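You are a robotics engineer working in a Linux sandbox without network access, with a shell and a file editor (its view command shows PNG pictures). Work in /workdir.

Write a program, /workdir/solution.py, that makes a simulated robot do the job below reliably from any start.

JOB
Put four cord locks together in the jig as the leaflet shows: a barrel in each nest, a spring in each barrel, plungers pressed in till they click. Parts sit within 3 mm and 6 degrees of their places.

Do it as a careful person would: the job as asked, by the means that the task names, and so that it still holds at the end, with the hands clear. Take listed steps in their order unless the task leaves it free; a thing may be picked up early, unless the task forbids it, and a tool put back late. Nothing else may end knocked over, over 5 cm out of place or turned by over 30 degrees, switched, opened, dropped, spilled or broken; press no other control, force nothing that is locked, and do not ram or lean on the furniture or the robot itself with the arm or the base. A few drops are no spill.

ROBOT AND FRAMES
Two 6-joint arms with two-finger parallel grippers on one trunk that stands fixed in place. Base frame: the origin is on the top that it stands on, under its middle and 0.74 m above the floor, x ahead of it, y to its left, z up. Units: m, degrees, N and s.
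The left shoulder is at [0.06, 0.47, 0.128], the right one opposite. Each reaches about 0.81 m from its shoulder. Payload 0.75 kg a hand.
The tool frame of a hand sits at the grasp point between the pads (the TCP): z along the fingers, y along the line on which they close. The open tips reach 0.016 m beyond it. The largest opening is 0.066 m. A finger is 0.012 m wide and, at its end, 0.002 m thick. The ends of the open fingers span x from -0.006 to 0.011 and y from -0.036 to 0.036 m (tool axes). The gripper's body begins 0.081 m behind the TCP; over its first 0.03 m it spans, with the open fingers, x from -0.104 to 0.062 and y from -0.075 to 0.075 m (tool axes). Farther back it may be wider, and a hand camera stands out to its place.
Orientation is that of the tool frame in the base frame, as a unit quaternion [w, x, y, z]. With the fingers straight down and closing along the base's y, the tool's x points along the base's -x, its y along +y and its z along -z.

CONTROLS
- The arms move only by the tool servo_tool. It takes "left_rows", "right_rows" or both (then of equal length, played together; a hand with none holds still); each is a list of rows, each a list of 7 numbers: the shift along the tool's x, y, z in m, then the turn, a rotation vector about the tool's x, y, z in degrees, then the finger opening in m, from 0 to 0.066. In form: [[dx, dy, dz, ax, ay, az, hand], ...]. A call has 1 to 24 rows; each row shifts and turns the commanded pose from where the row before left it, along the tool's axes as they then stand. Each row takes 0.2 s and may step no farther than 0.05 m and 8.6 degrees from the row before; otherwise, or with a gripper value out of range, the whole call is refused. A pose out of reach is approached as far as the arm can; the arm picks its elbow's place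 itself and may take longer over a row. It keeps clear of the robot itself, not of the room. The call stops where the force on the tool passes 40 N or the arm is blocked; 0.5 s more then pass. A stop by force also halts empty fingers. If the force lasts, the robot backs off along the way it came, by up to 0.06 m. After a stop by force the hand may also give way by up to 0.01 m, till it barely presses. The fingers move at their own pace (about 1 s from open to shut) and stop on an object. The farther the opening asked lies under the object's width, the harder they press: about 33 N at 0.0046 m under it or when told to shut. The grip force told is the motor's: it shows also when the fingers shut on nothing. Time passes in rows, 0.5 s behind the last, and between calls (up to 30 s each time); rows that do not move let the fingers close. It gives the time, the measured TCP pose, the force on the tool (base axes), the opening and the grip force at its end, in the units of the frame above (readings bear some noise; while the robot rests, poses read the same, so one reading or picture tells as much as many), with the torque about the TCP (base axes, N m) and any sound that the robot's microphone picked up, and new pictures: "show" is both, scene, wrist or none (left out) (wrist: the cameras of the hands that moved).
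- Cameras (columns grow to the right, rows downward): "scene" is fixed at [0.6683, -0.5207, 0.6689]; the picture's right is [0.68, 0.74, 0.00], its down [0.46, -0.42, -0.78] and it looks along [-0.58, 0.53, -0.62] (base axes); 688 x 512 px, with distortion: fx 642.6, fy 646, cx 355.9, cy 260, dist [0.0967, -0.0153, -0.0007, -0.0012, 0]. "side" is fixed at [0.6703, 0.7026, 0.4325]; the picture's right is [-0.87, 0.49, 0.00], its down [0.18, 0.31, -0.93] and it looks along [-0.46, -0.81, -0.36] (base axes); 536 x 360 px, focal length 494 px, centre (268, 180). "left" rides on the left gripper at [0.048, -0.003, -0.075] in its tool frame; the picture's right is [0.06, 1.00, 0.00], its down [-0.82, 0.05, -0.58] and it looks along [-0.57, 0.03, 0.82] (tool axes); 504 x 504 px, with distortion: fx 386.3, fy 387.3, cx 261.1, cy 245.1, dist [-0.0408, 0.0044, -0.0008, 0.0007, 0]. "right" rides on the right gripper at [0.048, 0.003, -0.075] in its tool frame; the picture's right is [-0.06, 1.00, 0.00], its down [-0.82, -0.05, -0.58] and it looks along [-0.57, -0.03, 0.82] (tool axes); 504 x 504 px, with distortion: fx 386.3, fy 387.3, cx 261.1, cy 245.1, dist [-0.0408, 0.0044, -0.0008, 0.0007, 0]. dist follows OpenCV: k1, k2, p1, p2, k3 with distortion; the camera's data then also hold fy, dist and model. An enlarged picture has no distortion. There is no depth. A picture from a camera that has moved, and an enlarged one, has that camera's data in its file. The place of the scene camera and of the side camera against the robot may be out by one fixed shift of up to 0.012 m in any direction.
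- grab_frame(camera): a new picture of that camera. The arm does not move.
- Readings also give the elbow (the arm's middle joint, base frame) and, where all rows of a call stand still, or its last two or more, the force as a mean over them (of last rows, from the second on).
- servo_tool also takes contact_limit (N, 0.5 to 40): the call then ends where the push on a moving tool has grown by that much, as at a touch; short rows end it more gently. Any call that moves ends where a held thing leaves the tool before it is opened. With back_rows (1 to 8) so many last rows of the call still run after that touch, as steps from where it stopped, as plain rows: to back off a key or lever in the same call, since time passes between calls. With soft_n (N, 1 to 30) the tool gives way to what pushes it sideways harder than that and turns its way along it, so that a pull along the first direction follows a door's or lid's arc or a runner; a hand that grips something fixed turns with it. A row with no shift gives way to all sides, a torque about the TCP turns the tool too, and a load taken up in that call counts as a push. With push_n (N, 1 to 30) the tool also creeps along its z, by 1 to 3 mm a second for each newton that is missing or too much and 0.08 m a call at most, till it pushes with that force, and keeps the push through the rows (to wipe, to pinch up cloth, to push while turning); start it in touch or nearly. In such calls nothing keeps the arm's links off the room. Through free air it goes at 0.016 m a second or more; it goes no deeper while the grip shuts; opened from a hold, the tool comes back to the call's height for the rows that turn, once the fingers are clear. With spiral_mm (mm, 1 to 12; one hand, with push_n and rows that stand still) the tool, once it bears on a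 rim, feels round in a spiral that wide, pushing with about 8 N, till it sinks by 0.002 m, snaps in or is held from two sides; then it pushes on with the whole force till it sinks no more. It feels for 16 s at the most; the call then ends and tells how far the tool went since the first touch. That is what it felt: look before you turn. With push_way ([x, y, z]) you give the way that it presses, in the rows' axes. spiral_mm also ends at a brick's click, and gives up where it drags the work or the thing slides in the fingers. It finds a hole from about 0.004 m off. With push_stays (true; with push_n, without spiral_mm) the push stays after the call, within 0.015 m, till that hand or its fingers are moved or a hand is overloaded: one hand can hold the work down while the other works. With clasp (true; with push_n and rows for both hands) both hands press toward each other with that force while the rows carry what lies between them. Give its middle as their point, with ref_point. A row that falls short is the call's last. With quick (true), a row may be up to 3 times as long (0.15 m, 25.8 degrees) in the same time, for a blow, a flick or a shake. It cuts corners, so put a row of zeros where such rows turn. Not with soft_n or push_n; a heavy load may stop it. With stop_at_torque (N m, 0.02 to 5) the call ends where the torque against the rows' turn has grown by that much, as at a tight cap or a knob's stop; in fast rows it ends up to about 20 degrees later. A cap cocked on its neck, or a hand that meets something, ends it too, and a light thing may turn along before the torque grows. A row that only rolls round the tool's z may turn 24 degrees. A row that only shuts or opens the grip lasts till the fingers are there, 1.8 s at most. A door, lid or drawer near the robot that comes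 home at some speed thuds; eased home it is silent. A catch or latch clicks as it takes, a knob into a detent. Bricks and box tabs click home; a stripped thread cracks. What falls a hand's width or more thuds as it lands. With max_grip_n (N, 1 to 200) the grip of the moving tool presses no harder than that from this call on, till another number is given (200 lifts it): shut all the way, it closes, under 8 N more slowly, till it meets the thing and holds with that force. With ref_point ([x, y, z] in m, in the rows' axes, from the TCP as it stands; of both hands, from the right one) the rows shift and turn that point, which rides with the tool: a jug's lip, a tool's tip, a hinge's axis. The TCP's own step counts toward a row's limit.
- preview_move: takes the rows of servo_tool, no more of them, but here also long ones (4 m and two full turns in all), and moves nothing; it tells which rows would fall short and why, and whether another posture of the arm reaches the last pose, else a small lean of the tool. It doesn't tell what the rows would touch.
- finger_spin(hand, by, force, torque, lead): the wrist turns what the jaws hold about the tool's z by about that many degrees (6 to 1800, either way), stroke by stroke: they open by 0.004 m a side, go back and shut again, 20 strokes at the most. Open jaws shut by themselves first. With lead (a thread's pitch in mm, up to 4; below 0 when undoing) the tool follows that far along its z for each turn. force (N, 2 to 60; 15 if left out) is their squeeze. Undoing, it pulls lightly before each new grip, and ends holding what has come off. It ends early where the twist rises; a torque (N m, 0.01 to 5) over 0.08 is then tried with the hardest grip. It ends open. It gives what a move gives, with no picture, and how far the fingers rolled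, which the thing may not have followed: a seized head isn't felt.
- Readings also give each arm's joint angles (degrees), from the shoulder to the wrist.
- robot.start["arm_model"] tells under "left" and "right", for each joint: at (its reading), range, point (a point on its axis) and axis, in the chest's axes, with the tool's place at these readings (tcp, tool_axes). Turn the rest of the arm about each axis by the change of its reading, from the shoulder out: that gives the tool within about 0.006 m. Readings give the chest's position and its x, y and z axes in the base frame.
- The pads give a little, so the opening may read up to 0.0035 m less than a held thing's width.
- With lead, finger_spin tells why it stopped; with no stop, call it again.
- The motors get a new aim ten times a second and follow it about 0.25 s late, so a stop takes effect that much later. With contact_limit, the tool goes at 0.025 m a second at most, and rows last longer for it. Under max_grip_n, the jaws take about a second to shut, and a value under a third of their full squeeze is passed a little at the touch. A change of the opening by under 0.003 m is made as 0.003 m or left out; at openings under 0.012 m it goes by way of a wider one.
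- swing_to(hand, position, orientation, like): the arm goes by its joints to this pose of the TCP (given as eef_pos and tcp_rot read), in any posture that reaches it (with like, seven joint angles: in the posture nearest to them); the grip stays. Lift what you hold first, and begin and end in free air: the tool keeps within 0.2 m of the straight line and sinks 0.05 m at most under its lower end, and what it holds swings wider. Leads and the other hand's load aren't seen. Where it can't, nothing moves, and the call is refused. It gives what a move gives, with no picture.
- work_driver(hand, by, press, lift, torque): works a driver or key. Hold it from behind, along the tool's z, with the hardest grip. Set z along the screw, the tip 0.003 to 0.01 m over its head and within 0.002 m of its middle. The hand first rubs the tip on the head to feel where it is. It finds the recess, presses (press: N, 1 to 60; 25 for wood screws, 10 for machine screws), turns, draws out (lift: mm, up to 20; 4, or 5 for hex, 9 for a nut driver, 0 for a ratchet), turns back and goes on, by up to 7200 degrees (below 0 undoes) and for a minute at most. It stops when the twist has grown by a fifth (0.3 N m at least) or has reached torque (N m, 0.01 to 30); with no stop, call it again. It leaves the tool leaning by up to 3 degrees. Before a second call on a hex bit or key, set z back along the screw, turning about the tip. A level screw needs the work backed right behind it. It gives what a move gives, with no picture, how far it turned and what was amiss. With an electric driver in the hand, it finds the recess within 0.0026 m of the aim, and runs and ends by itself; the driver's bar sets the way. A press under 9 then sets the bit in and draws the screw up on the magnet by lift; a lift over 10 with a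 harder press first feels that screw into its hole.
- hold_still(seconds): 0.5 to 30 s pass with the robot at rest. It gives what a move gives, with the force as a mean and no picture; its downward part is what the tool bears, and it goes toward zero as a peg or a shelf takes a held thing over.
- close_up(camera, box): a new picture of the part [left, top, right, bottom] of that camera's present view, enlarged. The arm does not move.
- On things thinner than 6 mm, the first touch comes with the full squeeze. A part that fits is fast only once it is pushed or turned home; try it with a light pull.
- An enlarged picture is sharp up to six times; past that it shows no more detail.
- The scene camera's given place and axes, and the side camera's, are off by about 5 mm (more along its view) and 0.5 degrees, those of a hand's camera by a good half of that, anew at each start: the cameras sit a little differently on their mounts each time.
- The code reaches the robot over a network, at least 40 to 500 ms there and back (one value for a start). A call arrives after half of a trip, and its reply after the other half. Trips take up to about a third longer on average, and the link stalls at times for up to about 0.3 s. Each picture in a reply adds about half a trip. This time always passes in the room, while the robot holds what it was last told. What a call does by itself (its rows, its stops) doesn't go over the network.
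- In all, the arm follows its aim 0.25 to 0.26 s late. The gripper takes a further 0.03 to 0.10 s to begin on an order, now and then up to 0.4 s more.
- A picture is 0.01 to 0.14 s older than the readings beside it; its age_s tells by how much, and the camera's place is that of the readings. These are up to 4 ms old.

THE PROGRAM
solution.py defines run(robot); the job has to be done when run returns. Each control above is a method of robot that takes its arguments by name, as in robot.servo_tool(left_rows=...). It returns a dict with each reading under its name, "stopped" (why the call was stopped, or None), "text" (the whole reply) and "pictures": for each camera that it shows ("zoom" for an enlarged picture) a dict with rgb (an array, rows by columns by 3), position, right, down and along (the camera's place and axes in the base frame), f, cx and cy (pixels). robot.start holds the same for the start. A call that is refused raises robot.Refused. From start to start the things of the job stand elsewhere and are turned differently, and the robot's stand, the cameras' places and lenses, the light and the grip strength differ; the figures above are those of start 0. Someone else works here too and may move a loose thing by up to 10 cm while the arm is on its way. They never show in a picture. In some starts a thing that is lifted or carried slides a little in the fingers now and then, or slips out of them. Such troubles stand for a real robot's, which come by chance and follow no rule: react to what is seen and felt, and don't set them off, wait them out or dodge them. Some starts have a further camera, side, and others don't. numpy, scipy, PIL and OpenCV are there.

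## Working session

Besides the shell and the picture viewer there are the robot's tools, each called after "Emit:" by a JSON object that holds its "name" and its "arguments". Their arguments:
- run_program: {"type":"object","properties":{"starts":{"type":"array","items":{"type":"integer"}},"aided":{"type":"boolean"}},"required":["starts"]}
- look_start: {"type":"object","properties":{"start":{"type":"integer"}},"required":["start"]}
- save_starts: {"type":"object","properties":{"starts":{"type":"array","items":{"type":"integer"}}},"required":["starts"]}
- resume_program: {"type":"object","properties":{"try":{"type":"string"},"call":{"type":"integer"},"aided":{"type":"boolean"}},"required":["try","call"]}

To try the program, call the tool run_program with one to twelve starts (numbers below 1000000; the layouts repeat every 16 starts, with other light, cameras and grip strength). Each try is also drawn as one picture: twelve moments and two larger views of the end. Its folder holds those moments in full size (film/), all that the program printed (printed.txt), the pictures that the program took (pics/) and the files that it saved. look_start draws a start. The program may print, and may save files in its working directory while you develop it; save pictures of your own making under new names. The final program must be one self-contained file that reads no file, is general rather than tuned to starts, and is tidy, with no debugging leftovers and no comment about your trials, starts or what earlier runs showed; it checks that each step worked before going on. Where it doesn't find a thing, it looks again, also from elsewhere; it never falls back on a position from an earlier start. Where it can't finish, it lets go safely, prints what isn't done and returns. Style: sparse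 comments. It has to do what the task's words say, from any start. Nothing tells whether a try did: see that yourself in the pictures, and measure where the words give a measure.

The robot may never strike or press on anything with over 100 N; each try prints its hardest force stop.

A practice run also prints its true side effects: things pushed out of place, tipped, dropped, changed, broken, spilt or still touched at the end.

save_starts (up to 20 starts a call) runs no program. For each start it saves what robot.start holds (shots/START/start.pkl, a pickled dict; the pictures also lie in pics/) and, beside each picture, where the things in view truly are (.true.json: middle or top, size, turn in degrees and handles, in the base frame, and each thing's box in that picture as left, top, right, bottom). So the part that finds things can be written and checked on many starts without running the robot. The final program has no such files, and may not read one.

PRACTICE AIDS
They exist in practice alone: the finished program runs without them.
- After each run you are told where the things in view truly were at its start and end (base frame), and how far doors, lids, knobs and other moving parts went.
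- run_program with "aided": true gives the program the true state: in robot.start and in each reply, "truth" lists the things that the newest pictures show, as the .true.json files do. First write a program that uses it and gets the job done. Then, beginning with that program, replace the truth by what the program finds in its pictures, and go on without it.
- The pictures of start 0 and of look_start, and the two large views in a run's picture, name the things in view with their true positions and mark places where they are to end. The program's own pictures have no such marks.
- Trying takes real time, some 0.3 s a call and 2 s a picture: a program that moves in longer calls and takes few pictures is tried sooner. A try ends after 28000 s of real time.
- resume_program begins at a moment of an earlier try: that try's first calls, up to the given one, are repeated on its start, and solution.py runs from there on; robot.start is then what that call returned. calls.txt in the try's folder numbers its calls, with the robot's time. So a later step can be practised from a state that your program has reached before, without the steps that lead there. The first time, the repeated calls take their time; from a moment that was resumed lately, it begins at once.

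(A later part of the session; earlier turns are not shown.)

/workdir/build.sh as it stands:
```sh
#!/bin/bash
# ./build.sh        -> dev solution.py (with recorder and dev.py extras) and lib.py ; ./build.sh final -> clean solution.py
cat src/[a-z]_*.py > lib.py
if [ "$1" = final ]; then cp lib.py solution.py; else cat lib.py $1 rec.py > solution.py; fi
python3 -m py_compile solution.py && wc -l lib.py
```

View /workdir/tmp/o.png

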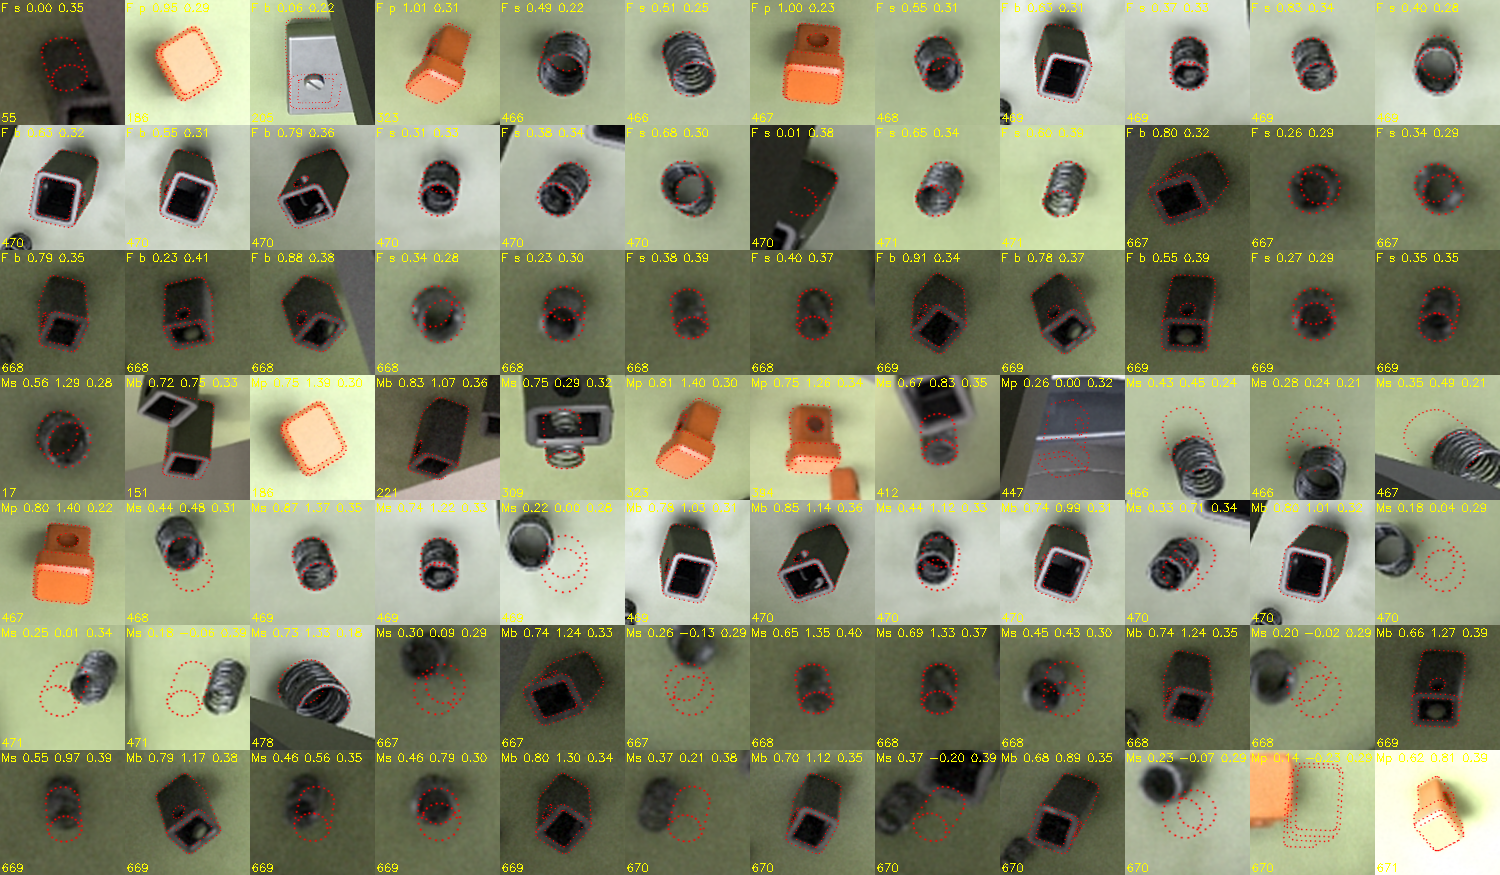

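```bash
cd /workdir && (time ./py tmp/t.py) 2>&1 | tail -22; ./build.sh inj.py
```

```text
0 
1 b3l(-1,338) 3.2/6.8 t32
2 b2l(-6,318) 1.8/4.9 t24 | b3l(43,290) 1.8/4.9 t24 | p3r(237,-164) 1.8/3.8 t-24 | p NONE [array([-43., -66.])]
3 p2l(191,314) 0.8/3.4 t16 | p3l(27,289) 1.8/4.9 t24
4 b2l(40,293) 3.2/3.4 t-32 | b3l(87,344) 3.2/6.8 t32
5 b3l(140,339) 3.2/6.8 t32 | p3r(89,-144) 1.8/3.8 t-24
6 p3l(169,295) 0.8/3.4 t16
7 
8 b2l(32,321) 1.8/4.9 t24 | b3l(134,342) 3.2/6.8 t32 | p3r(63,-162) 1.8/3.8 t-24
9 b3l(124,342) 3.2/6.8 t32 | p3r(193,-171) 1.8/3.8 t-24
10 
11 s0r(-26,-71) 1.9/3.5 t24
12 b2l(-9,332) 1.8/4.9 t24 | b3l(105,343) 3.2/6.8 t32 | p3r(250,-125) 1.8/3.8 t-24
13 
14 p3l(143,314) 1.8/4.9 t24
15 

real	0m43.056s
user	1m15.371s
sys	0m3.402s
1694 lib.py
```

Emit:
{"name": "run_program", "arguments": {"starts": [3,31,13,1,5,9,10,4], "aided": true}}

```text
start 3: the program ran to its end; ended at 1892 s after 1255 calls; force stops 0; side effects: none; picture: runs/020_start3/film.png
truly, at the start (base frame, m): cord lock barrel middle [0.265, -0.283, 0.016], turned 96.0 degrees; steel spring middle [0.059, -0.191, 0.008], turned 62.0 degrees; cord lock barrel middle [0.27, -0.114, 0.016], turned 80.0 degrees; steel spring middle [0.044, -0.102, 0.008], turned 115.0 degrees; cord lock barrel middle [0.235, -0.21, 0.016], turned 64.0 degrees; steel spring middle [-0.034, -0.255, 0.008], turned 66.0 degrees; cord lock barrel middle [0.159, -0.159, 0.016], turned 97.0 degrees; steel spring middle [-0.019, -0.14, 0.008], turned 70.0 degrees; cord lock plunger middle [0.21, 0.202, 0.014], turned 120.0 degrees; cord lock plunger middle [0.191, 0.314, 0.014], turned 121.0 degrees; cord lock plunger middle [0.043, 0.221, 0.014], turned 85.0 degrees; cord lock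 plunger middle [0.027, 0.289, 0.014], turned 79.0 degrees
truly, at the end (base frame, m): cord lock barrel middle [0.126, -0.074, 0.026], turned -90.0 degrees; steel spring middle [0.125, 0.038, 0.021], turned -23.0 degrees; cord lock barrel middle [0.126, -0.018, 0.026], turned 90.0 degrees; steel spring middle [0.257, -0.068, 0.006], turned -89.0 degrees; cord lock barrel middle [0.126, 0.038, 0.026], turned -90.0 degrees; steel spring middle [-0.051, -0.316, 0.008], turned 69.0 degrees; cord lock barrel middle [0.126, 0.094, 0.026], turned -90.0 degrees; steel spring middle [0.125, 0.094, 0.021], turned -12.0 degrees; cord lock plunger middle [0.21, 0.202, 0.014], turned 120.0 degrees; cord lock plunger middle [0.191, 0.314, 0.014], turned 121.0 degrees; cord lock plunger middle [0.043, 0.221, 0.014], turned 85.0 degrees; cord lock plunger middle [0.027, 0.289, 0.014], turned 79.0 degrees
Stopped: no spring could be put into nest 2
Not done: the spring in nest 1, the spring in nest 2, the plunger in nest 1, the plunger in nest 2, the plunger in nest 3, the plunger in nest 4

start 31: the program ran to its end; ended at 1736 s after 1028 calls; force stops 0; side effects: none; picture: runs/020_start31/film.png
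truly, at the start (base frame, m): cord lock barrel middle [0.284, -0.261, 0.016], turned 104.0 degrees; cord lock barrel middle [0.207, -0.089, 0.016], turned 60.0 degrees; steel spring middle [0.097, -0.229, 0.008], turned 98.0 degrees; cord lock barrel middle [0.284, -0.184, 0.016], turned 47.0 degrees; cord lock barrel middle [0.257, -0.087, 0.016], turned 61.0 degrees; steel spring middle [-0.02, -0.206, 0.008], turned 92.0 degrees; cord lock plunger middle [0.046, 0.094, 0.014], turned 115.0 degrees; cord lock plunger middle [0.2, 0.293, 0.014], turned 121.0 degrees; cord lock plunger middle [0.191, 0.198, 0.014], turned 71.0 degrees; cord lock plunger middle [0.146, 0.19, 0.014], turned 100.0 degrees
truly, at the end (base frame, m): cord lock barrel middle [0.126, -0.018, 0.026], turned -90.0 degrees; cord lock barrel middle [0.25, -0.143, 0.012], turned -152.0 degrees; steel spring middle [0.13, -0.079, 0.018], turned -111.0 degrees; cord lock barrel middle [0.126, 0.038, 0.026], turned -90.0 degrees; cord lock barrel middle [0.126, 0.094, 0.026], turned 90.0 degrees; cord lock plunger middle [0.046, 0.094, 0.014], turned 115.0 degrees; cord lock plunger middle [0.2, 0.293, 0.014], turned 121.0 degrees; cord lock plunger middle [0.191, 0.198, 0.014], turned 71.0 degrees; cord lock plunger middle [0.146, 0.19, 0.014], turned 100.0 degrees
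Stopped: no spring could be put into nest 1
Not done: the spring in nest 1, the plunger in nest 1, the plunger in nest 2, the plunger in nest 3, the plunger in nest 4

start 13: the program ran to its end; ended at 1290 s after 717 calls; force stops 0; side effects: cl barrel0 on the floor; picture: runs/020_start13/film.png
truly, at the start (base frame, m): cord lock barrel middle [0.284, -0.167, 0.016], turned 82.0 degrees; steel spring middle [-0.017, -0.203, 0.008], turned 123.0 degrees; cord lock barrel middle [0.206, -0.136, 0.016], turned 75.0 degrees; steel spring middle [0.159, -0.175, 0.008], turned 55.0 degrees; cord lock barrel middle [0.182, -0.263, 0.016], turned 99.0 degrees; steel spring middle [0.122, -0.286, 0.008], turned 114.0 degrees; cord lock barrel middle [0.228, -0.182, 0.016], turned 111.0 degrees; steel spring middle [0.034, -0.211, 0.008], turned 58.0 degrees; cord lock plunger middle [0.062, 0.15, 0.014], turned 106.0 degrees; cord lock plunger middle [0.172, 0.279, 0.014], turned 111.0 degrees; cord lock plunger middle [0.231, 0.133, 0.014], turned 74.0 degrees; cord lock plunger middle [0.191, 0.145, 0.014], turned 88.0 degrees
truly, at the end (base frame, m): cord lock barrel middle [0.276, 0.365, -0.729], turned 121.0 degrees; steel spring middle [-0.017, -0.203, 0.008], turned 123.0 degrees; cord lock barrel middle [0.126, 0.094, 0.026], turned 90.0 degrees; steel spring middle [0.159, -0.175, 0.008], turned 55.0 degrees; cord lock barrel middle [0.126, -0.018, 0.026], turned 90.0 degrees; steel spring middle [0.122, -0.286, 0.008], turned 114.0 degrees; cord lock barrel middle [0.126, 0.038, 0.026], turned 90.0 degrees; steel spring middle [0.034, -0.211, 0.008], turned 58.0 degrees; cord lock plunger middle [0.062, 0.15, 0.014],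 turned 106.0 degrees; cord lock plunger middle [0.172, 0.279, 0.014], turned 111.0 degrees; cord lock plunger middle [0.231, 0.133, 0.014], turned 74.0 degrees; cord lock plunger middle [0.191, 0.145, 0.014], turned 88.0 degrees
Stopped: no barrel could be put into nest 1
Not done: the barrel in nest 1, the spring in nest 1, the spring in nest 2, the spring in nest 3, the spring in nest 4, the plunger in nest 1, the plunger in nest 2, the plunger in nest 3, the plunger in nest 4

start 1: the program ran to its end; ended at 2123 s after 1434 calls; force stops 0; side effects: none; picture: runs/020_start1/film.png
truly, at the start (base frame, m): cord lock barrel middle [-0.001, 0.338, 0.016], turned -119.0 degrees; cord lock barrel middle [-0.018, 0.244, 0.016], turned -91.0 degrees; steel spring middle [0.253, 0.102, 0.008], turned -75.0 degrees; cord lock barrel middle [0.031, 0.188, 0.016], turned -95.0 degrees; steel spring middle [0.208, 0.333, 0.008], turned -79.0 degrees; cord lock barrel middle [0.086, 0.277, 0.016], turned -112.0 degrees; steel spring middle [0.264, 0.177, 0.008], turned -97.0 degrees; cord lock plunger middle [-0.002, -0.17, 0.014], turned -114.0 degrees; cord lock plunger middle [0.178, -0.098, 0.014], turned -92.0 degrees; cord lock plunger middle [0.276, -0.145, 0.014], turned -88.0 degrees; cord lock plunger middle [0.041, -0.09, 0.014], turned -58.0 degrees; shock cord reel middle [0.5, -0.43, 0.043], turned 30.0 degrees; shock cord reel middle [0.52, -0.31, 0.043], turned 154.0 degrees; leaflet middle [0.447, 0.153, 0.133], turned -79.0 degrees
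truly, at the end (base frame, m): cord lock barrel middle [0.124, 0.068, 0.026], turned 90.0 degrees; cord lock barrel middle [0.124, 0.012, 0.026], turned 90.0 degrees; cord lock barrel middle [0.124, 0.124, 0.026], turned 90.0 degrees; cord lock barrel middle [0.124, -0.044, 0.026], turned 90.0 degrees; steel spring middle [0.125, 0.125, 0.044], turned 80.0 degrees; cord lock plunger middle [-0.002, -0.17, 0.014], turned -114.0 degrees; cord lock plunger middle [-0.015, 0.145, 0.014], turned 91.0 degrees; cord lock plunger middle [0.251, 0.121, 0.008], turned 0.0 degrees; cord lock plunger middle [0.041, -0.09, 0.014], turned -58.0 degrees; shock cord reel middle [0.5, -0.43, 0.043], turned 30.0 degrees; shock cord reel middle [0.52, -0.31, 0.043], turned 154.0 degrees; leaflet middle [0.447, 0.153, 0.133], turned -79.0 degrees
Stopped: no plunger could be put into nest 4
Not done: the plunger in nest 1, the plunger in nest 2, the plunger in nest 3, the plunger in nest 4

start 5: the program ran to its end; ended at 2132 s after 1593 calls; force stops 0; side effects: none; picture: runs/020_start5/film.png
truly, at the start (base frame, m): cord lock barrel middle [0.14, 0.339, 0.016], turned -92.0 degrees; steel spring middle [0.039, 0.234, 0.008], turned -116.0 degrees; cord lock barrel middle [0.016, 0.165, 0.016], turned -106.0 degrees; cord lock barrel middle [-0.005, 0.29, 0.016], turned -74.0 degrees; steel spring middle [0.152, 0.266, 0.008], turned -122.0 degrees; cord lock barrel middle [0.108, 0.24, 0.016], turned -87.0 degrees; steel spring middle [0.12, 0.295, 0.008], turned -111.0 degrees; cord lock plunger middle [0.028, -0.147, 0.014], turned -101.0 degrees; cord lock plunger middle [0.097, -0.197, 0.014], turned -110.0 degrees; cord lock plunger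 middle [0.089, -0.144, 0.014], turned -69.0 degrees; cord lock plunger middle [0.118, -0.241, 0.014], turned -51.0 degrees; shock cord reel middle [0.5, -0.43, 0.043], turned 30.0 degrees; shock cord reel middle [0.52, -0.31, 0.043], turned 154.0 degrees; leaflet middle [0.328, -0.008, 0.133], turned -92.0 degrees
truly, at the end (base frame, m): cord lock barrel middle [0.124, 0.012, 0.026], turned 90.0 degrees; cord lock barrel middle [0.124, -0.044, 0.026], turned -90.0 degrees; cord lock barrel middle [0.124, 0.124, 0.026], turned -90.0 degrees; steel spring middle [0.123, 0.068, 0.021], turned 27.0 degrees; cord lock barrel middle [0.124, 0.068, 0.026], turned -90.0 degrees; steel spring middle [0.124, 0.124, 0.021], turned 113.0 degrees; cord lock plunger middle [0.124, 0.012, 0.043], turned -90.0 degrees; cord lock plunger middle [0.124, -0.044, 0.043], turned 91.0 degrees; cord lock plunger middle [0.124, 0.068, 0.043], turned -90.0 degrees; cord lock plunger middle [0.124, 0.124, 0.043], turned 89.0 degrees; shock cord reel middle [0.5, -0.43, 0.043], turned 30.0 degrees; shock cord reel middle [0.52, -0.31, 0.043], turned 154.0 degrees
All four cord locks are put together.

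start 9: the program ran to its end; ended at 1853 s after 1127 calls; force stops 0; side effects: none; picture: runs/020_start9/film.png
truly, at the start (base frame, m): cord lock barrel middle [0.124, 0.342, 0.016], turned -75.0 degrees; steel spring middle [0.097, 0.279, 0.008], turned -114.0 degrees; cord lock barrel middle [-0.023, 0.133, 0.016], turned -82.0 degrees; steel spring middle [0.261, 0.195, 0.008], turned -126.0 degrees; cord lock barrel middle [-0.001, 0.204, 0.016], turned -69.0 degrees; steel spring middle [0.263, 0.303, 0.008], turned -53.0 degrees; cord lock barrel middle [0.028, 0.114, 0.016], turned -50.0 degrees; steel spring middle [0.207, 0.105, 0.008], turned -77.0 degrees; cord lock plunger middle [0.193, -0.171, 0.014], turned -69.0 degrees; cord lock plunger middle [0.078, -0.235, 0.014], turned -114.0 degrees; cord lock plunger middle [0.022, -0.116, 0.014], turned -104.0 degrees; cord lock plunger middle [0.154, -0.266, 0.014], turned -63.0 degrees; shock cord reel middle [0.5, -0.43, 0.043], turned 30.0 degrees; shock cord reel middle [0.52, -0.31, 0.043], turned 154.0 degrees; leaflet middle [0.454, 0.037, 0.133], turned -96.0 degrees
truly, at the end (base frame, m): cord lock barrel middle [0.124, 0.068, 0.026], turned 90.0 degrees; steel spring middle [0.124, 0.068, 0.021], turned -29.0 degrees; cord lock barrel middle [0.124, 0.124, 0.026], turned -90.0 degrees; steel spring middle [0.253, 0.099, 0.006], turned 1.0 degrees; cord lock barrel middle [0.124, 0.012, 0.026], turned 90.0 degrees; steel spring middle [0.124, 0.013, 0.021], turned -23.0 degrees; cord lock barrel middle [0.124, -0.044, 0.026], turned -90.0 degrees; steel spring middle [0.123, -0.043, 0.021], turned 106.0 degrees; cord lock plunger middle [0.193, -0.171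, 0.014], turned -69.0 degrees; cord lock plunger middle [0.078, -0.235, 0.014], turned -114.0 degrees; cord lock plunger middle [0.022, -0.116, 0.014], turned -104.0 degrees; cord lock plunger middle [0.154, -0.266, 0.014], turned -63.0 degrees; shock cord reel middle [0.5, -0.43, 0.043], turned 30.0 degrees; shock cord reel middle [0.52, -0.31, 0.043], turned 154.0 degrees
Stopped: no spring could be put into nest 4
Not done: the spring in nest 4, the plunger in nest 1, the plunger in nest 2, the plunger in nest 3, the plunger in nest 4

start 10: the program ran to its end; ended at 1516 s after 1105 calls; force stops 0; side effects: none; picture: runs/020_start10/film.png
truly, at the start (base frame, m): cord lock barrel middle [0.244, -0.269, 0.016], turned 59.0 degrees; steel spring middle [0.119, -0.215, 0.008], turned 62.0 degrees; cord lock barrel middle [0.274, -0.068, 0.016], turned 84.0 degrees; steel spring middle [0.139, -0.159, 0.008], turned 67.0 degrees; cord lock barrel middle [0.224, -0.176, 0.016], turned 108.0 degrees; steel spring middle [0.123, -0.287, 0.008], turned 56.0 degrees; cord lock barrel middle [0.172, -0.233, 0.016], turned 98.0 degrees; steel spring middle [0.055, -0.175, 0.008], turned 99.0 degrees; cord lock plunger middle [0.064, 0.144, 0.014], turned 94.0 degrees; cord lock plunger middle [0.069, 0.208, 0.014], turned 126.0 degrees; cord lock plunger middle [0.041, 0.091, 0.014], turned 115.0 degrees; cord lock plunger middle [0.227, 0.245, 0.014], turned 69.0 degrees
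truly, at the end (base frame, m): cord lock barrel middle [0.126, -0.018, 0.026], turned 90.0 degrees; steel spring middle [0.127, 0.038, 0.021], turned -142.0 degrees; cord lock barrel middle [0.126, 0.094, 0.026], turned 90.0 degrees; steel spring middle [0.126, 0.095, 0.021], turned 134.0 degrees; cord lock barrel middle [0.126, -0.074, 0.026], turned 90.0 degrees; steel spring middle [0.126, -0.018, 0.021], turned -55.0 degrees; cord lock barrel middle [0.126, 0.038, 0.026], turned -90.0 degrees; steel spring middle [0.126, -0.074, 0.021], turned -61.0 degrees; cord lock plunger middle [0.126, -0.074, 0.043], turned 90.0 degrees; cord lock plunger middle [0.126, -0.018, 0.043], turned 91.0 degrees; cord lock plunger middle [0.126, 0.038, 0.043], turned 90.0 degrees; cord lock plunger middle [0.126, 0.094, 0.043], turned -90.0 degrees
All four cord locks are put together.

start 4: the program ran to its end; ended at 1497 s after 901 calls; force stops 0; side effects: none; picture: runs/020_start4/film.png
truly, at the start (base frame, m): cord lock barrel middle [0.04, 0.293, 0.016], turned -113.0 degrees; steel spring middle [0.024, 0.22, 0.008], turned -68.0 degrees; cord lock barrel middle [0.028, 0.159, 0.016], turned -64.0 degrees; steel spring middle [0.093, 0.269, 0.008], turned -64.0 degrees; cord lock barrel middle [0.087, 0.344, 0.016], turned -69.0 degrees; cord lock barrel middle [0.099, 0.221, 0.016], turned -58.0 degrees; steel spring middle [0.191, 0.096, 0.008], turned -99.0 degrees; cord lock plunger middle [0.203, -0.051, 0.014], turned -124.0 degrees; cord lock plunger middle [0.046, -0.153, 0.014], turned -121.0 degrees; cord lock plunger middle [0.161, -0.149, 0.014], turned -122.0 degrees; cord lock plunger middle [0.032, -0.254, 0.014],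 turned -109.0 degrees; shock cord reel middle [0.5, -0.43, 0.043], turned 30.0 degrees; shock cord reel middle [0.52, -0.31, 0.043], turned 154.0 degrees; leaflet middle [0.417, 0.158, 0.133], turned -104.0 degrees
truly, at the end (base frame, m): cord lock barrel middle [0.124, 0.012, 0.026], turned -90.0 degrees; steel spring middle [0.123, 0.012, 0.021], turned 8.0 degrees; cord lock barrel middle [0.072, 0.157, 0.015], turned -88.0 degrees; cord lock barrel middle [0.124, 0.068, 0.026], turned -90.0 degrees; cord lock barrel middle [0.124, -0.044, 0.026], turned 90.0 degrees; steel spring middle [0.12, 0.128, 0.016], turned -4.0 degrees; cord lock plunger middle [0.183, 0.126, 0.014], turned -59.0 degrees; cord lock plunger middle [0.046, -0.153, 0.014], turned -121.0 degrees; cord lock plunger middle [0.161, -0.149, 0.014], turned -122.0 degrees; cord lock plunger middle [0.183, 0.098, 0.01], turned -31.0 degrees; shock cord reel middle [0.5, -0.43, 0.043], turned 30.0 degrees; shock cord reel middle [0.52, -0.31, 0.043], turned 154.0 degrees; leaflet middle [0.417, 0.158, 0.133], turned -104.0 degrees
Stopped: no plunger could be put into nest 4
Not done: the plunger in nest 1, the plunger in nest 2, the plunger in nest 3, the click in nest 4
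```

```bash
cd /workdir; for s in 31 4; do echo == $s; grep -v "   lower" runs/020_start$s/notes.txt | cut -c1-150 | head -90; done
```

```text
== 31
fill barrel 3 [3.38 8.61 3.86]
grip barrel left 0.0231 0.024 15.3511 [-2.9  -1.78 -0.92  0.31 -0.25 -0.01]
INJECTED DROP barrel [179.42 -60.41  85.45]
TROUBLE injected
lost barrel
   seated barrel 0.3563 135
   seated barrel 0.2948 129
   seated barrel 0.4165 140
fill barrel 3 [8.61 3.76]
grip barrel right 0.0201 0.021 16.2203 [-1.76 -0.02 -0.49 -0.35 -0.39 -0.09]
   load 0.8363 0.8363 [ 0.19  0.08 -0.33 -0.28 -0.17  0.11]
insert barrel right 3 0.6185 0.5 5.7765 15.6004 60.5297
   seated barrel 0.8535 152
fill barrel 2 [1.79]
grip barrel right 0.0228 0.024 7.5874 [-0.2  -0.14 -1.23 -0.06  0.05  0.  ]
   load 0.8599 0.8599 [-0.14  0.02  1.53 -0.48  0.49 -0.02]
insert barrel right 2 -0.3673 0.5 7.2333 7.5069 57.1579
   seated barrel 0.8321 163
fill barrel 1 [24.25]
grip barrel right 0.0198 0.021 16.0372 [-0.36 -0.88 -0.24  0.38 -0.05 -0.24]
set down barrel [ 217.86 -136.     12.  ] 90.0
   load 0.8887 0.8887 [-0.85 -0.08 -0.65  0.    0.24  0.23]
fill barrel 1 [13.71]
grip barrel right 0.03 0.032 0.4243 [-0.55  0.76 -0.21 -0.24 -0.1  -0.18]
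set down barrel [ 265.86 -136.     12.  ] 90.0
   load 0.7809 0.7809 [ 0.01  0.46  0.19 -0.21  0.08  0.07]
fill barrel 1 [ 8.54 13.28]
grip barrel right 0.0201 0.021 24.1377 [-0.38  0.07 -0.72 -0.06 -0.01  0.19]
   load 0.7444 0.7444 [ 0.43 -0.07  1.46 -0.    0.07  0.01]
insert barrel right 1 1.0187 0.5 8.3797 24.1842 102.0957
   seated barrel 0.5807 132
fill barrel 0 [24.2]
TROUBLE the barrel is not where it was seen
   seated barrel 0.5098 146
   seated barrel 0.5314 128
   seated barrel 0.5373 128
fill spring 3 [3.88 3.7  4.75 3.64]
grip spring right 0.0111 0.0126 15.8501 [ 0.36  1.08 -1.61 -0.1   0.29 -0.02]
INJECTED DROP spring [  85.97 -221.09   79.67]
TROUBLE injected
lost spring
   ring 40 0.0108
   ring 21 0.0174
   ring 37 0.0227
   ring 40 0.0058
fill spring 3 [4.13 3.97 4.98]
grip spring right 0.0114 0.0126 15.7764 [ 0.32  0.31 -0.46 -0.26 -0.11 -0.04]
   load 0.5595 0.7382 [-0.03  0.05 -1.11 -0.04  2.08 -0.01]
insert spring right 3 24.8909 26.5557 0.8352 17.3185 59.6785
   ring 24 0.3721
fill spring 2 [3.72 3.  ]
grip spring right 0.0111 0.0126 16.1577 [-0.34  0.27 -1.    0.18 -0.14 -0.26]
   load 0.6161 0.6161 [-0.    0.44  0.05 -0.01 -0.03 -0.  ]
insert spring right 2 25.8452 26.0073 2.338 16.4523 65.6288
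   ring 40 0.6333
fill spring 1 [3.19]
grip spring right 0.0111 0.0126 16.0243 [ 0.59  0.34 -0.28 -0.02  0.    0.19]
   load 0.7459 0.7459 [ 0.05 -0.1   0.4   0.22  0.21 -0.  ]
insert spring right 1 25.0831 24.5455 3.0376 15.3894 73.6092
   ring 40 0.6075
fill spring 0 []
fill spring 0 []
fill spring 0 []
fill spring 0 [16.44]
grip spring right 0.0111 0.0126 39.2515 [-0.55 -0.29  0.09 -0.28 -0.06 -0.01]
set down spring [ 204.  -168.    -0.7] 0.0
   load 0.6253 0.6253 [-0.    0.1  -0.56  0.04  0.16 -0.01]
fill spring 0 [0.32]
grip spring right 0.0114 0.0126 0.1476 [ 0.34  0.12 -0.45 -0.18  0.14 -0.01]
   load 0.7037 0.7037 [-0.07  0.01 -1.36 -0.01 -0.28 -0.  ]
insert spring right 0 25.2093 25.3913 2.3181 0.2073 91.3748
   ring 40 0.0256
   ring 40 0.0167
   ring 40 0.0151
   ring 37 0.0268
GONE spring 0
   seated barrel 0.4466 153
   seated barrel 0.4639 138
   seated barrel 0.3458 129
   seated barrel 0.5102 148
GONE barrel 0
fill barrel 0 []
fill barrel 0 [24.21]
TROUBLE the barrel is not where it was seen
   seated barrel 0.5009 145
   seated barrel 0.4841 128
   seated barrel 0.3077 133
fill barrel 0 []
fill barrel 0 [24.13]
TROUBLE the barrel is not where it was seen
== 4
fill barrel 0 [17.94  3.23   inf   inf]
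grip barrel left 0.0229 0.024 0.2929 [-1.09  0.42 -1.18  0.   -0.13  0.11]
INJECTED DROP barrel [ 52.49 130.15  94.99]
TROUBLE injected
lost barrel
   seated barrel 0.0 0
   seated barrel 0.3743 147
   seated barrel 0.4414 131
   seated barrel 0.4907 145
fill barrel 0 [17.27   inf   inf]
grip barrel left 0.02 0.021 39.1934 [-0.36  0.55 -0.99 -0.   -0.09  0.02]
set down barrel [252.  96.   0.] 0.0
   load 0.7669 0.9232 [-0.33  0.04 -0.66 -0.22  0.94 -0.02]
fill barrel 0 [ inf  inf 1.57]
grip barrel left 0.0229 0.024 0.3492 [ 0.34 -0.73 -0.45  0.04 -0.17 -0.13]
   load 0.8324 0.8324 [ 0.46  0.05  2.55 -0.25 -0.23 -0.1 ]
insert barrel left 0 0.0852 0.5 10.0733 0.3325 57.1388
   seated barrel 0.9095 169
fill barrel 1 [inf inf]
fill barrel 1 [13.82  8.78 24.93]
grip barrel left 0.0229 0.024 32.2065 [ 0.6   0.37 -1.39 -0.36  0.24  0.15]
   load 0.8207 0.8207 [ 0.53  0.09 -0.03 -0.13 -0.06 -0.03]
insert barrel left 1 -0.2525 0.5 4.1922 31.9358 68.9854
   seated barrel 0.9028 189
fill barrel 2 [13.97 25.06]
grip barrel left 0.02 0.021 39.9002 [-0.48  0.64 -0.35 -0.02  0.08 -0.12]
set down barrel [276. 216.   0.] 0.0
   load 0.9283 0.9283 [-0.63  0.07 -0.54 -0.24  0.35 -0.18]
fill barrel 2 [24.91  0.25]
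grip barrel left 0.0229 0.024 0.1677 [-0.89  1.54 -1.76 -0.19 -0.06 -0.06]
   load 0.8784 0.8784 [ 0.13  0.02  0.43 -0.04  0.05  0.04]
insert barrel left 2 1.0643 0.5 7.6097 0.0877 91.0752
   seated barrel 0.813 170
fill barrel 3 [24.91]
TROUBLE the barrel is not where it was seen
   seated barrel 0.3861 136
   seated barrel 0.4291 132
   seated barrel 0.3776 152
fill barrel 3 []
fill barrel 3 [24.48]
TROUBLE the barrel is not where it was seen
   seated barrel 0.4613 68
   seated barrel 0.3588 151
   seated barrel 0.3927 115
   seated barrel 0.3108 136
fill barrel 3 [24.36]
TROUBLE the hand did not get over the barrel
   seated barrel 0.3185 15
   seated barrel 0.3757 135
   seated barrel 0.4201 117
   seated barrel 0.403 152
fill barrel 3 [24.22]
TROUBLE the hand did not get over the barrel
   seated barrel 0.4041 135
   seated barrel 0.5226 131
   seated barrel 0.5254 131
fill spring 0 [0.98 1.13 2.42 1.01]
grip spring left 0.0111 0.0126 7.9907 [-0.37  1.15 -0.9  -0.21 -0.07  0.03]
INJECTED DROP spring [183.8   89.46  83.02]
TROUBLE injected
lost spring
   ring 40 0.0105
   ring 40 0.056
   ring 40 0.0522
   ring 40 0.0071
fill spring 0 [1.43 2.63 1.31]
grip spring left 0.0111 0.0126 8.0812 [ 0.89  0.89 -0.37 -0.05  0.02 -0.37]
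   load 0.7344 0.7344 [-0.01 -0.04 -0.53  0.06  0.08 -0.  ]
insert spring left 0 25.4689 25.0163 2.9526 8.0261 59.9454
   ring 40 0.6801
fill spring 1 [1.26 2.49]
grip spring left 0.0111 0.0126 7.872 [-0.56 -0.17  0.31  0.01 -0.29 -0.04]
   load 0.6795 0.6795 [-0.04 -0.06 -0.53 -0.09  0.06  0.  ]
insert spring left 1 24.0899 24.5686 2.0213 7.9933 69.2821
   ring 40 0.4949
fill spring 2 [2.3]
grip spring left 0.0111 0.0126 15.9352 [-0.24 -0.17  0.35  0.15  0.06  0.13]
   load 0.7647 0.7647 [-0.    0.03 -0.65  0.04  0.12 -0.01]
insert spring left 2 23.6901 25.3805 0.8096 16.5191 84.6367
   ring 40 0.6717
fill spring 3 []
fill spring 3 [0.16]
grip spring left 0.0111 0.0126 0.2135 [-0.5   0.6  -1.86  0.06  0.01 -0.02]
   load 0.7558 0.7558 [ 0.01  0.02  0.16 -0.13 -0.29 -0.  ]
insert spring left 3 25.803 25.2658 3.0372 0.391 102.973
   ring 40 0.2008
fill plunger 3 [6.47 6.41 1.34 8.55]
grip plunger left 0.0196 0.021 8.4024 [-0.06 -1.39 -0.95  0.26 -0.35  0.04]
   load 0.695 0.695 [ 0.11 -0.04  0.04  0.47  0.5  -0.33]
insert plunger left 3 21.7312 21.5 9.3924 8.5846 103.1804
```

```bash
cd /workdir && for s in 3 9; do echo == $s; grep -v "   lower\|   ring\|   seated" runs/020_start$s/notes.txt | cut -c1-130 | sed -n '/INJECTED DROP spring/,$p' | head -70; done; for s in 13; do echo == $s; grep -v "   lower\|   ring\|   seated" runs/020_start$s/notes.txt | cut -c1-130 | head -24; done
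```

```text
== 3
INJECTED DROP spring [ 50.09 -88.15  85.35]
TROUBLE injected
lost spring
fill spring 3 [3.74 4.   3.66]
grip spring right 0.0112 0.0126 16.1088 [-0.29  0.84 -0.04 -0.03 -0.09  0.18]
   load 0.8132 0.8132 [ 0.   -0.02  0.63  0.04  0.08 -0.  ]
insert spring right 3 21.7456 24.4884 -0.2428 16.4943 59.5865
fill spring 2 [0.94 2.15]
grip spring right 0.011 0.0126 0.117 [ 0.06 -0.43  0.02 -0.13 -0.01  0.2 ]
   load 0.73 0.73 [-0.02 -0.01 -0.02 -0.    0.4   0.01]
insert spring right 2 22.4041 23.5932 1.3108 0.9784 59.3473
fill spring 1 [ 1.42 25.19]
grip spring right 0.0 0.0126 8.2052 [-0.08 -1.27 -0.47  0.03 -0.   -0.  ]
TROUBLE the grip missed the spring
fill spring 1 [25.29  1.4 ]
TROUBLE the spring is not where it was seen
fill spring 1 [25.31]
grip spring right 0.0113 0.0126 1.8638 [-0.13 -0.91 -0.52 -0.14 -0.11 -0.09]
set down spring [252.  -64.    6.3] 90.0
   load 0.8144 0.8144 [-0.03 -0.18 -0.18  0.   -0.09 -0.  ]
fill spring 1 [14.34]
grip spring right 0.0113 0.0126 5.5922 [-0.4  -0.71 -0.65  0.28 -0.2   0.05]
set down spring [252.  -64.    6.3] 90.0
   load 0.6865 0.8536 [ 0.    0.16 -0.24 -0.02 -2.15  0.01]
fill spring 1 [14.38]
grip spring right 0.0114 0.0126 0.5059 [-0.61 -0.27 -0.56  0.07 -0.23  0.21]
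set down spring [258.93 -68.     6.3 ] 90.0
   load 0.7181 0.7181 [-0.07 -0.35 -1.03  0.01 -0.15  0.15]
fill spring 1 [14.98]
grip spring right 0.0103 0.0126 0.1609 [ 0.85 -0.35 -1.61  0.31  0.42 -0.17]
TROUBLE stopped in row 3 (right hand): the held thing left the tool; the commanded pose is now the measured one
lost spring
fill spring 1 []
fill spring 1 [24.82]
grip spring right 0.0 0.0126 0.035 [ 1.   -0.45 -1.39  0.23  0.09  0.08]
TROUBLE the grip missed the spring
fill spring 1 [0.12]
grip spring right 0.0 0.0126 0.1785 [ 0.12  0.27  0.32  0.06 -0.1   0.01]
TROUBLE the grip missed the spring
fill spring 1 [0.1]
grip spring right 0.0 0.0126 0.2647 [-0.76 -0.86 -0.64  0.13 -0.32 -0.06]
TROUBLE the grip missed the spring
fill spring 1 [0.1]
grip spring right 0.0112 0.0126 0.2542 [ 0.02 -0.38 -0.59 -0.13 -0.02  0.11]
set down spring [258.93 -68.     6.3 ] 90.0
   load 0.4762 0.7684 [-0.11 -0.31  0.21  0.02 -5.31 -0.05]
fill spring 1 [16.13]
TROUBLE the hand did not get over the spring
fill spring 1 [26.42]
grip spring right 0.0 0.0126 0.238 [ 0.14 -0.34  0.13  0.11  0.03 -0.03]
TROUBLE the grip missed the spring
fill spring 1 [0.14]
grip spring right 0.0 0.0126 0.2844 [-0.13  0.26 -0.82 -0.05  0.07  0.11]
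TROUBLE the grip missed the spring
fill spring 1 [0.13]
grip spring right 0.0 0.0126 0.059 [-0.64 -0.03 -0.38 -0.01 -0.13  0.23]
TROUBLE the grip missed the spring
fill spring 1 [0.13]
grip spring right 0.0 0.0126 0.1443 [ 0.81  0.63  0.19 -0.21 -0.02 -0.21]
TROUBLE the grip missed the spring
fill spring 1 [0.13]
grip spring right 0.0 0.0126 0.2746 [-1.12 -0.44 -2.32  0.3  -0.14  0.38]
TROUBLE the grip missed the spring
fill spring 1 [0.13]
grip spring right 0.0 0.0126 0.3845 [-0.71 -0.16  0.22 -0.12  0.13  0.16]
TROUBLE the grip missed the spring
fill spring 1 [0.13]
grip spring right 0.0 0.0126 0.1196 [-0.14  0.68 -0.92 -0.08 -0.06 -0.28]
TROUBLE the grip missed the spring
fill spring 1 [0.13]
== 9
INJECTED DROP spring [242.36 182.65  76.06]
TROUBLE injected
lost spring
fill spring 1 [2.13 0.37]
grip spring left 0.0111 0.0126 0.2561 [-0.58 -0.42 -1.15 -0.31 -0.34  0.05]
   load 0.6336 0.6336 [-0.03  0.27 -0.73 -0.07 -0.23 -0.  ]
insert spring left 1 25.3708 25.4409 2.4299 0.3242 76.0709
fill spring 2 [2.1]
grip spring left 0.0111 0.0126 15.9132 [ 0.71  0.96 -1.23 -0.1  -0.08  0.07]
   load 0.6287 0.6287 [-0.02 -0.03 -0.45 -0.04 -0.15 -0.01]
insert spring left 2 26.0686 26.3661 2.2025 16.1046 85.0025
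fill spring 3 []
fill spring 3 [24.69]
grip spring left 0.0111 0.0126 2.6978 [ 0.57  0.1  -0.22  0.14  0.2   0.15]
set down spring [228.  152.    6.3] 90.0
   load 0.6781 0.6781 [-0.    0.03 -0.37 -0.    0.02 -0.03]
fill spring 3 [15.04]
grip spring left 0.0111 0.0126 2.7752 [-0.34  1.05  0.29 -0.11 -0.02 -0.18]
set down spring [248.    89.07   6.3 ] 90.0
   load 0.565 0.565 [-0.01  0.16 -0.5  -0.01 -0.2  -0.02]
fill spring 3 [14.87]
TROUBLE the spring is not where it was seen
fill spring 3 []
fill spring 3 [14.31]
grip spring left 0.0 0.0126 0.055 [-0.64 -0.61  0.02 -0.03 -0.15 -0.01]
TROUBLE the grip missed the spring
fill spring 3 [0.15]
grip spring left 0.0166 0.0126 0.1492 [ 0.18 -0.49 -1.05  0.17  0.11  0.22]
TROUBLE the grip missed the spring
fill spring 3 [0.14]
TROUBLE the spring is not where it was seen
fill spring 3 []
fill spring 3 [14.05]
grip spring left 0.0166 0.0126 0.1448 [-1.66 -0.82 -1.9  -0.18 -0.12  0.14]
TROUBLE the grip missed the spring
fill spring 3 [0.15]
grip spring left 0.0158 0.0126 0.2178 [-0.36  0.49 -0.5  -0.1   0.14 -0.22]
TROUBLE the grip missed the spring
fill spring 3 [0.14]
TROUBLE the spring is not where it was seen
fill spring 3 []
fill spring 3 [14.81]
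TROUBLE the hand did not get over the spring
fill spring 3 [15.37]
grip spring left 0.0 0.0126 0.158 [-0.37 -0.22  0.44  0.18 -0.04  0.12]
TROUBLE the grip missed the spring
fill spring 3 [0.14]
grip spring left 0.0143 0.0126 0.0773 [-2.05 -0.09 -1.74  0.29 -0.23 -0.6 ]
TROUBLE the grip missed the spring
fill spring 3 [0.13]
grip spring left 0.0143 0.0126 0.1447 [-0.41  0.57 -0.58 -0.21  0.08  0.01]
TROUBLE the grip missed the spring
fill spring 3 [0.15]
grip spring left 0.0145 0.0126 0.0884 [ 0.12  0.49 -1.63 -0.01 -0.01 -0.07]
TROUBLE the grip missed the spring
fill spring 3 [0.14]
grip spring left 0.0145 0.0126 0.0548 [-0.16 -0.34 -1.4   0.17 -0.05  0.01]
TROUBLE the grip missed the spring
fill spring 3 [0.14]
grip spring left 0.0143 0.0126 0.0863 [ 0.19 -0.81 -2.12 -0.03  0.29  0.23]
TROUBLE the grip missed the spring
fill spring 3 [0.14]
grip spring left 0.0143 0.0126 0.1132 [-0.02 -0.48 -0.23  0.28 -0.15  0.05]
TROUBLE the grip missed the spring
fill spring 3 [0.14]
grip spring left 0.0143 0.0126 0.0367 [ 0.59 -1.66 -2.2   0.29  0.17  0.04]
TROUBLE the grip missed the spring
fill spring 3 [0.14]
TROUBLE the spring is not where it was seen
fill spring 3 []
== 13
fill barrel 3 [3.96 9.01 3.87 5.75]
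grip barrel right 0.02 0.021 15.8632 [-1.89  0.01 -0.9  -0.04 -0.64 -0.08]
   load 0.8007 0.8007 [ 0.25 -0.04 -0.37  0.12 -0.22 -0.32]
insert barrel right 3 9.6082 0.5 14.3442 15.4394 58.5744
TROUBLE the barrel did not go in
   load 0.8374 0.8374 [ 0.21  0.02 -0.11  0.05 -0.64 -0.04]
insert barrel right 3 10.2167 0.5 14.8768 14.9947 57.6346
TROUBLE the barrel did not go in
   load 0.8225 0.8225 [ 0.09 -0.03 -0.09 -0.14 -0.16 -0.06]
insert barrel right 3 0.5211 0.5 5.1245 14.6329 58.3408
fill barrel 2 [0.77 8.19 6.51]
grip barrel right 0.0228 0.024 0.4015 [ 0.42  0.92 -0.34 -0.1   0.03 -0.25]
   load 0.846 0.846 [ 0.05  0.03 -0.01 -0.49 -0.27  0.23]
insert barrel right 2 9.5219 0.5 16.9172 0.4176 57.3489
TROUBLE the barrel did not go in
   load 0.8431 0.8431 [-0.01  0.02 -0.   -0.1   0.03  0.04]
insert barrel right 2 -0.0829 0.5 7.2416 1.0841 57.3981
fill barrel 1 [4.3  2.06]
grip barrel right 0.023 0.024 0.4065 [-0.14 -0.14 -0.05  0.08 -0.01 -0.07]
INJECTED DROP barrel [ 254.53 -138.     96.48]
TROUBLE injected
lost barrel
fill barrel 1 [4.04]
grip barrel right 0.02 0.021 8.3665 [ 0.82 -0.42 -0.72 -0.22  0.31 -0.16]
```

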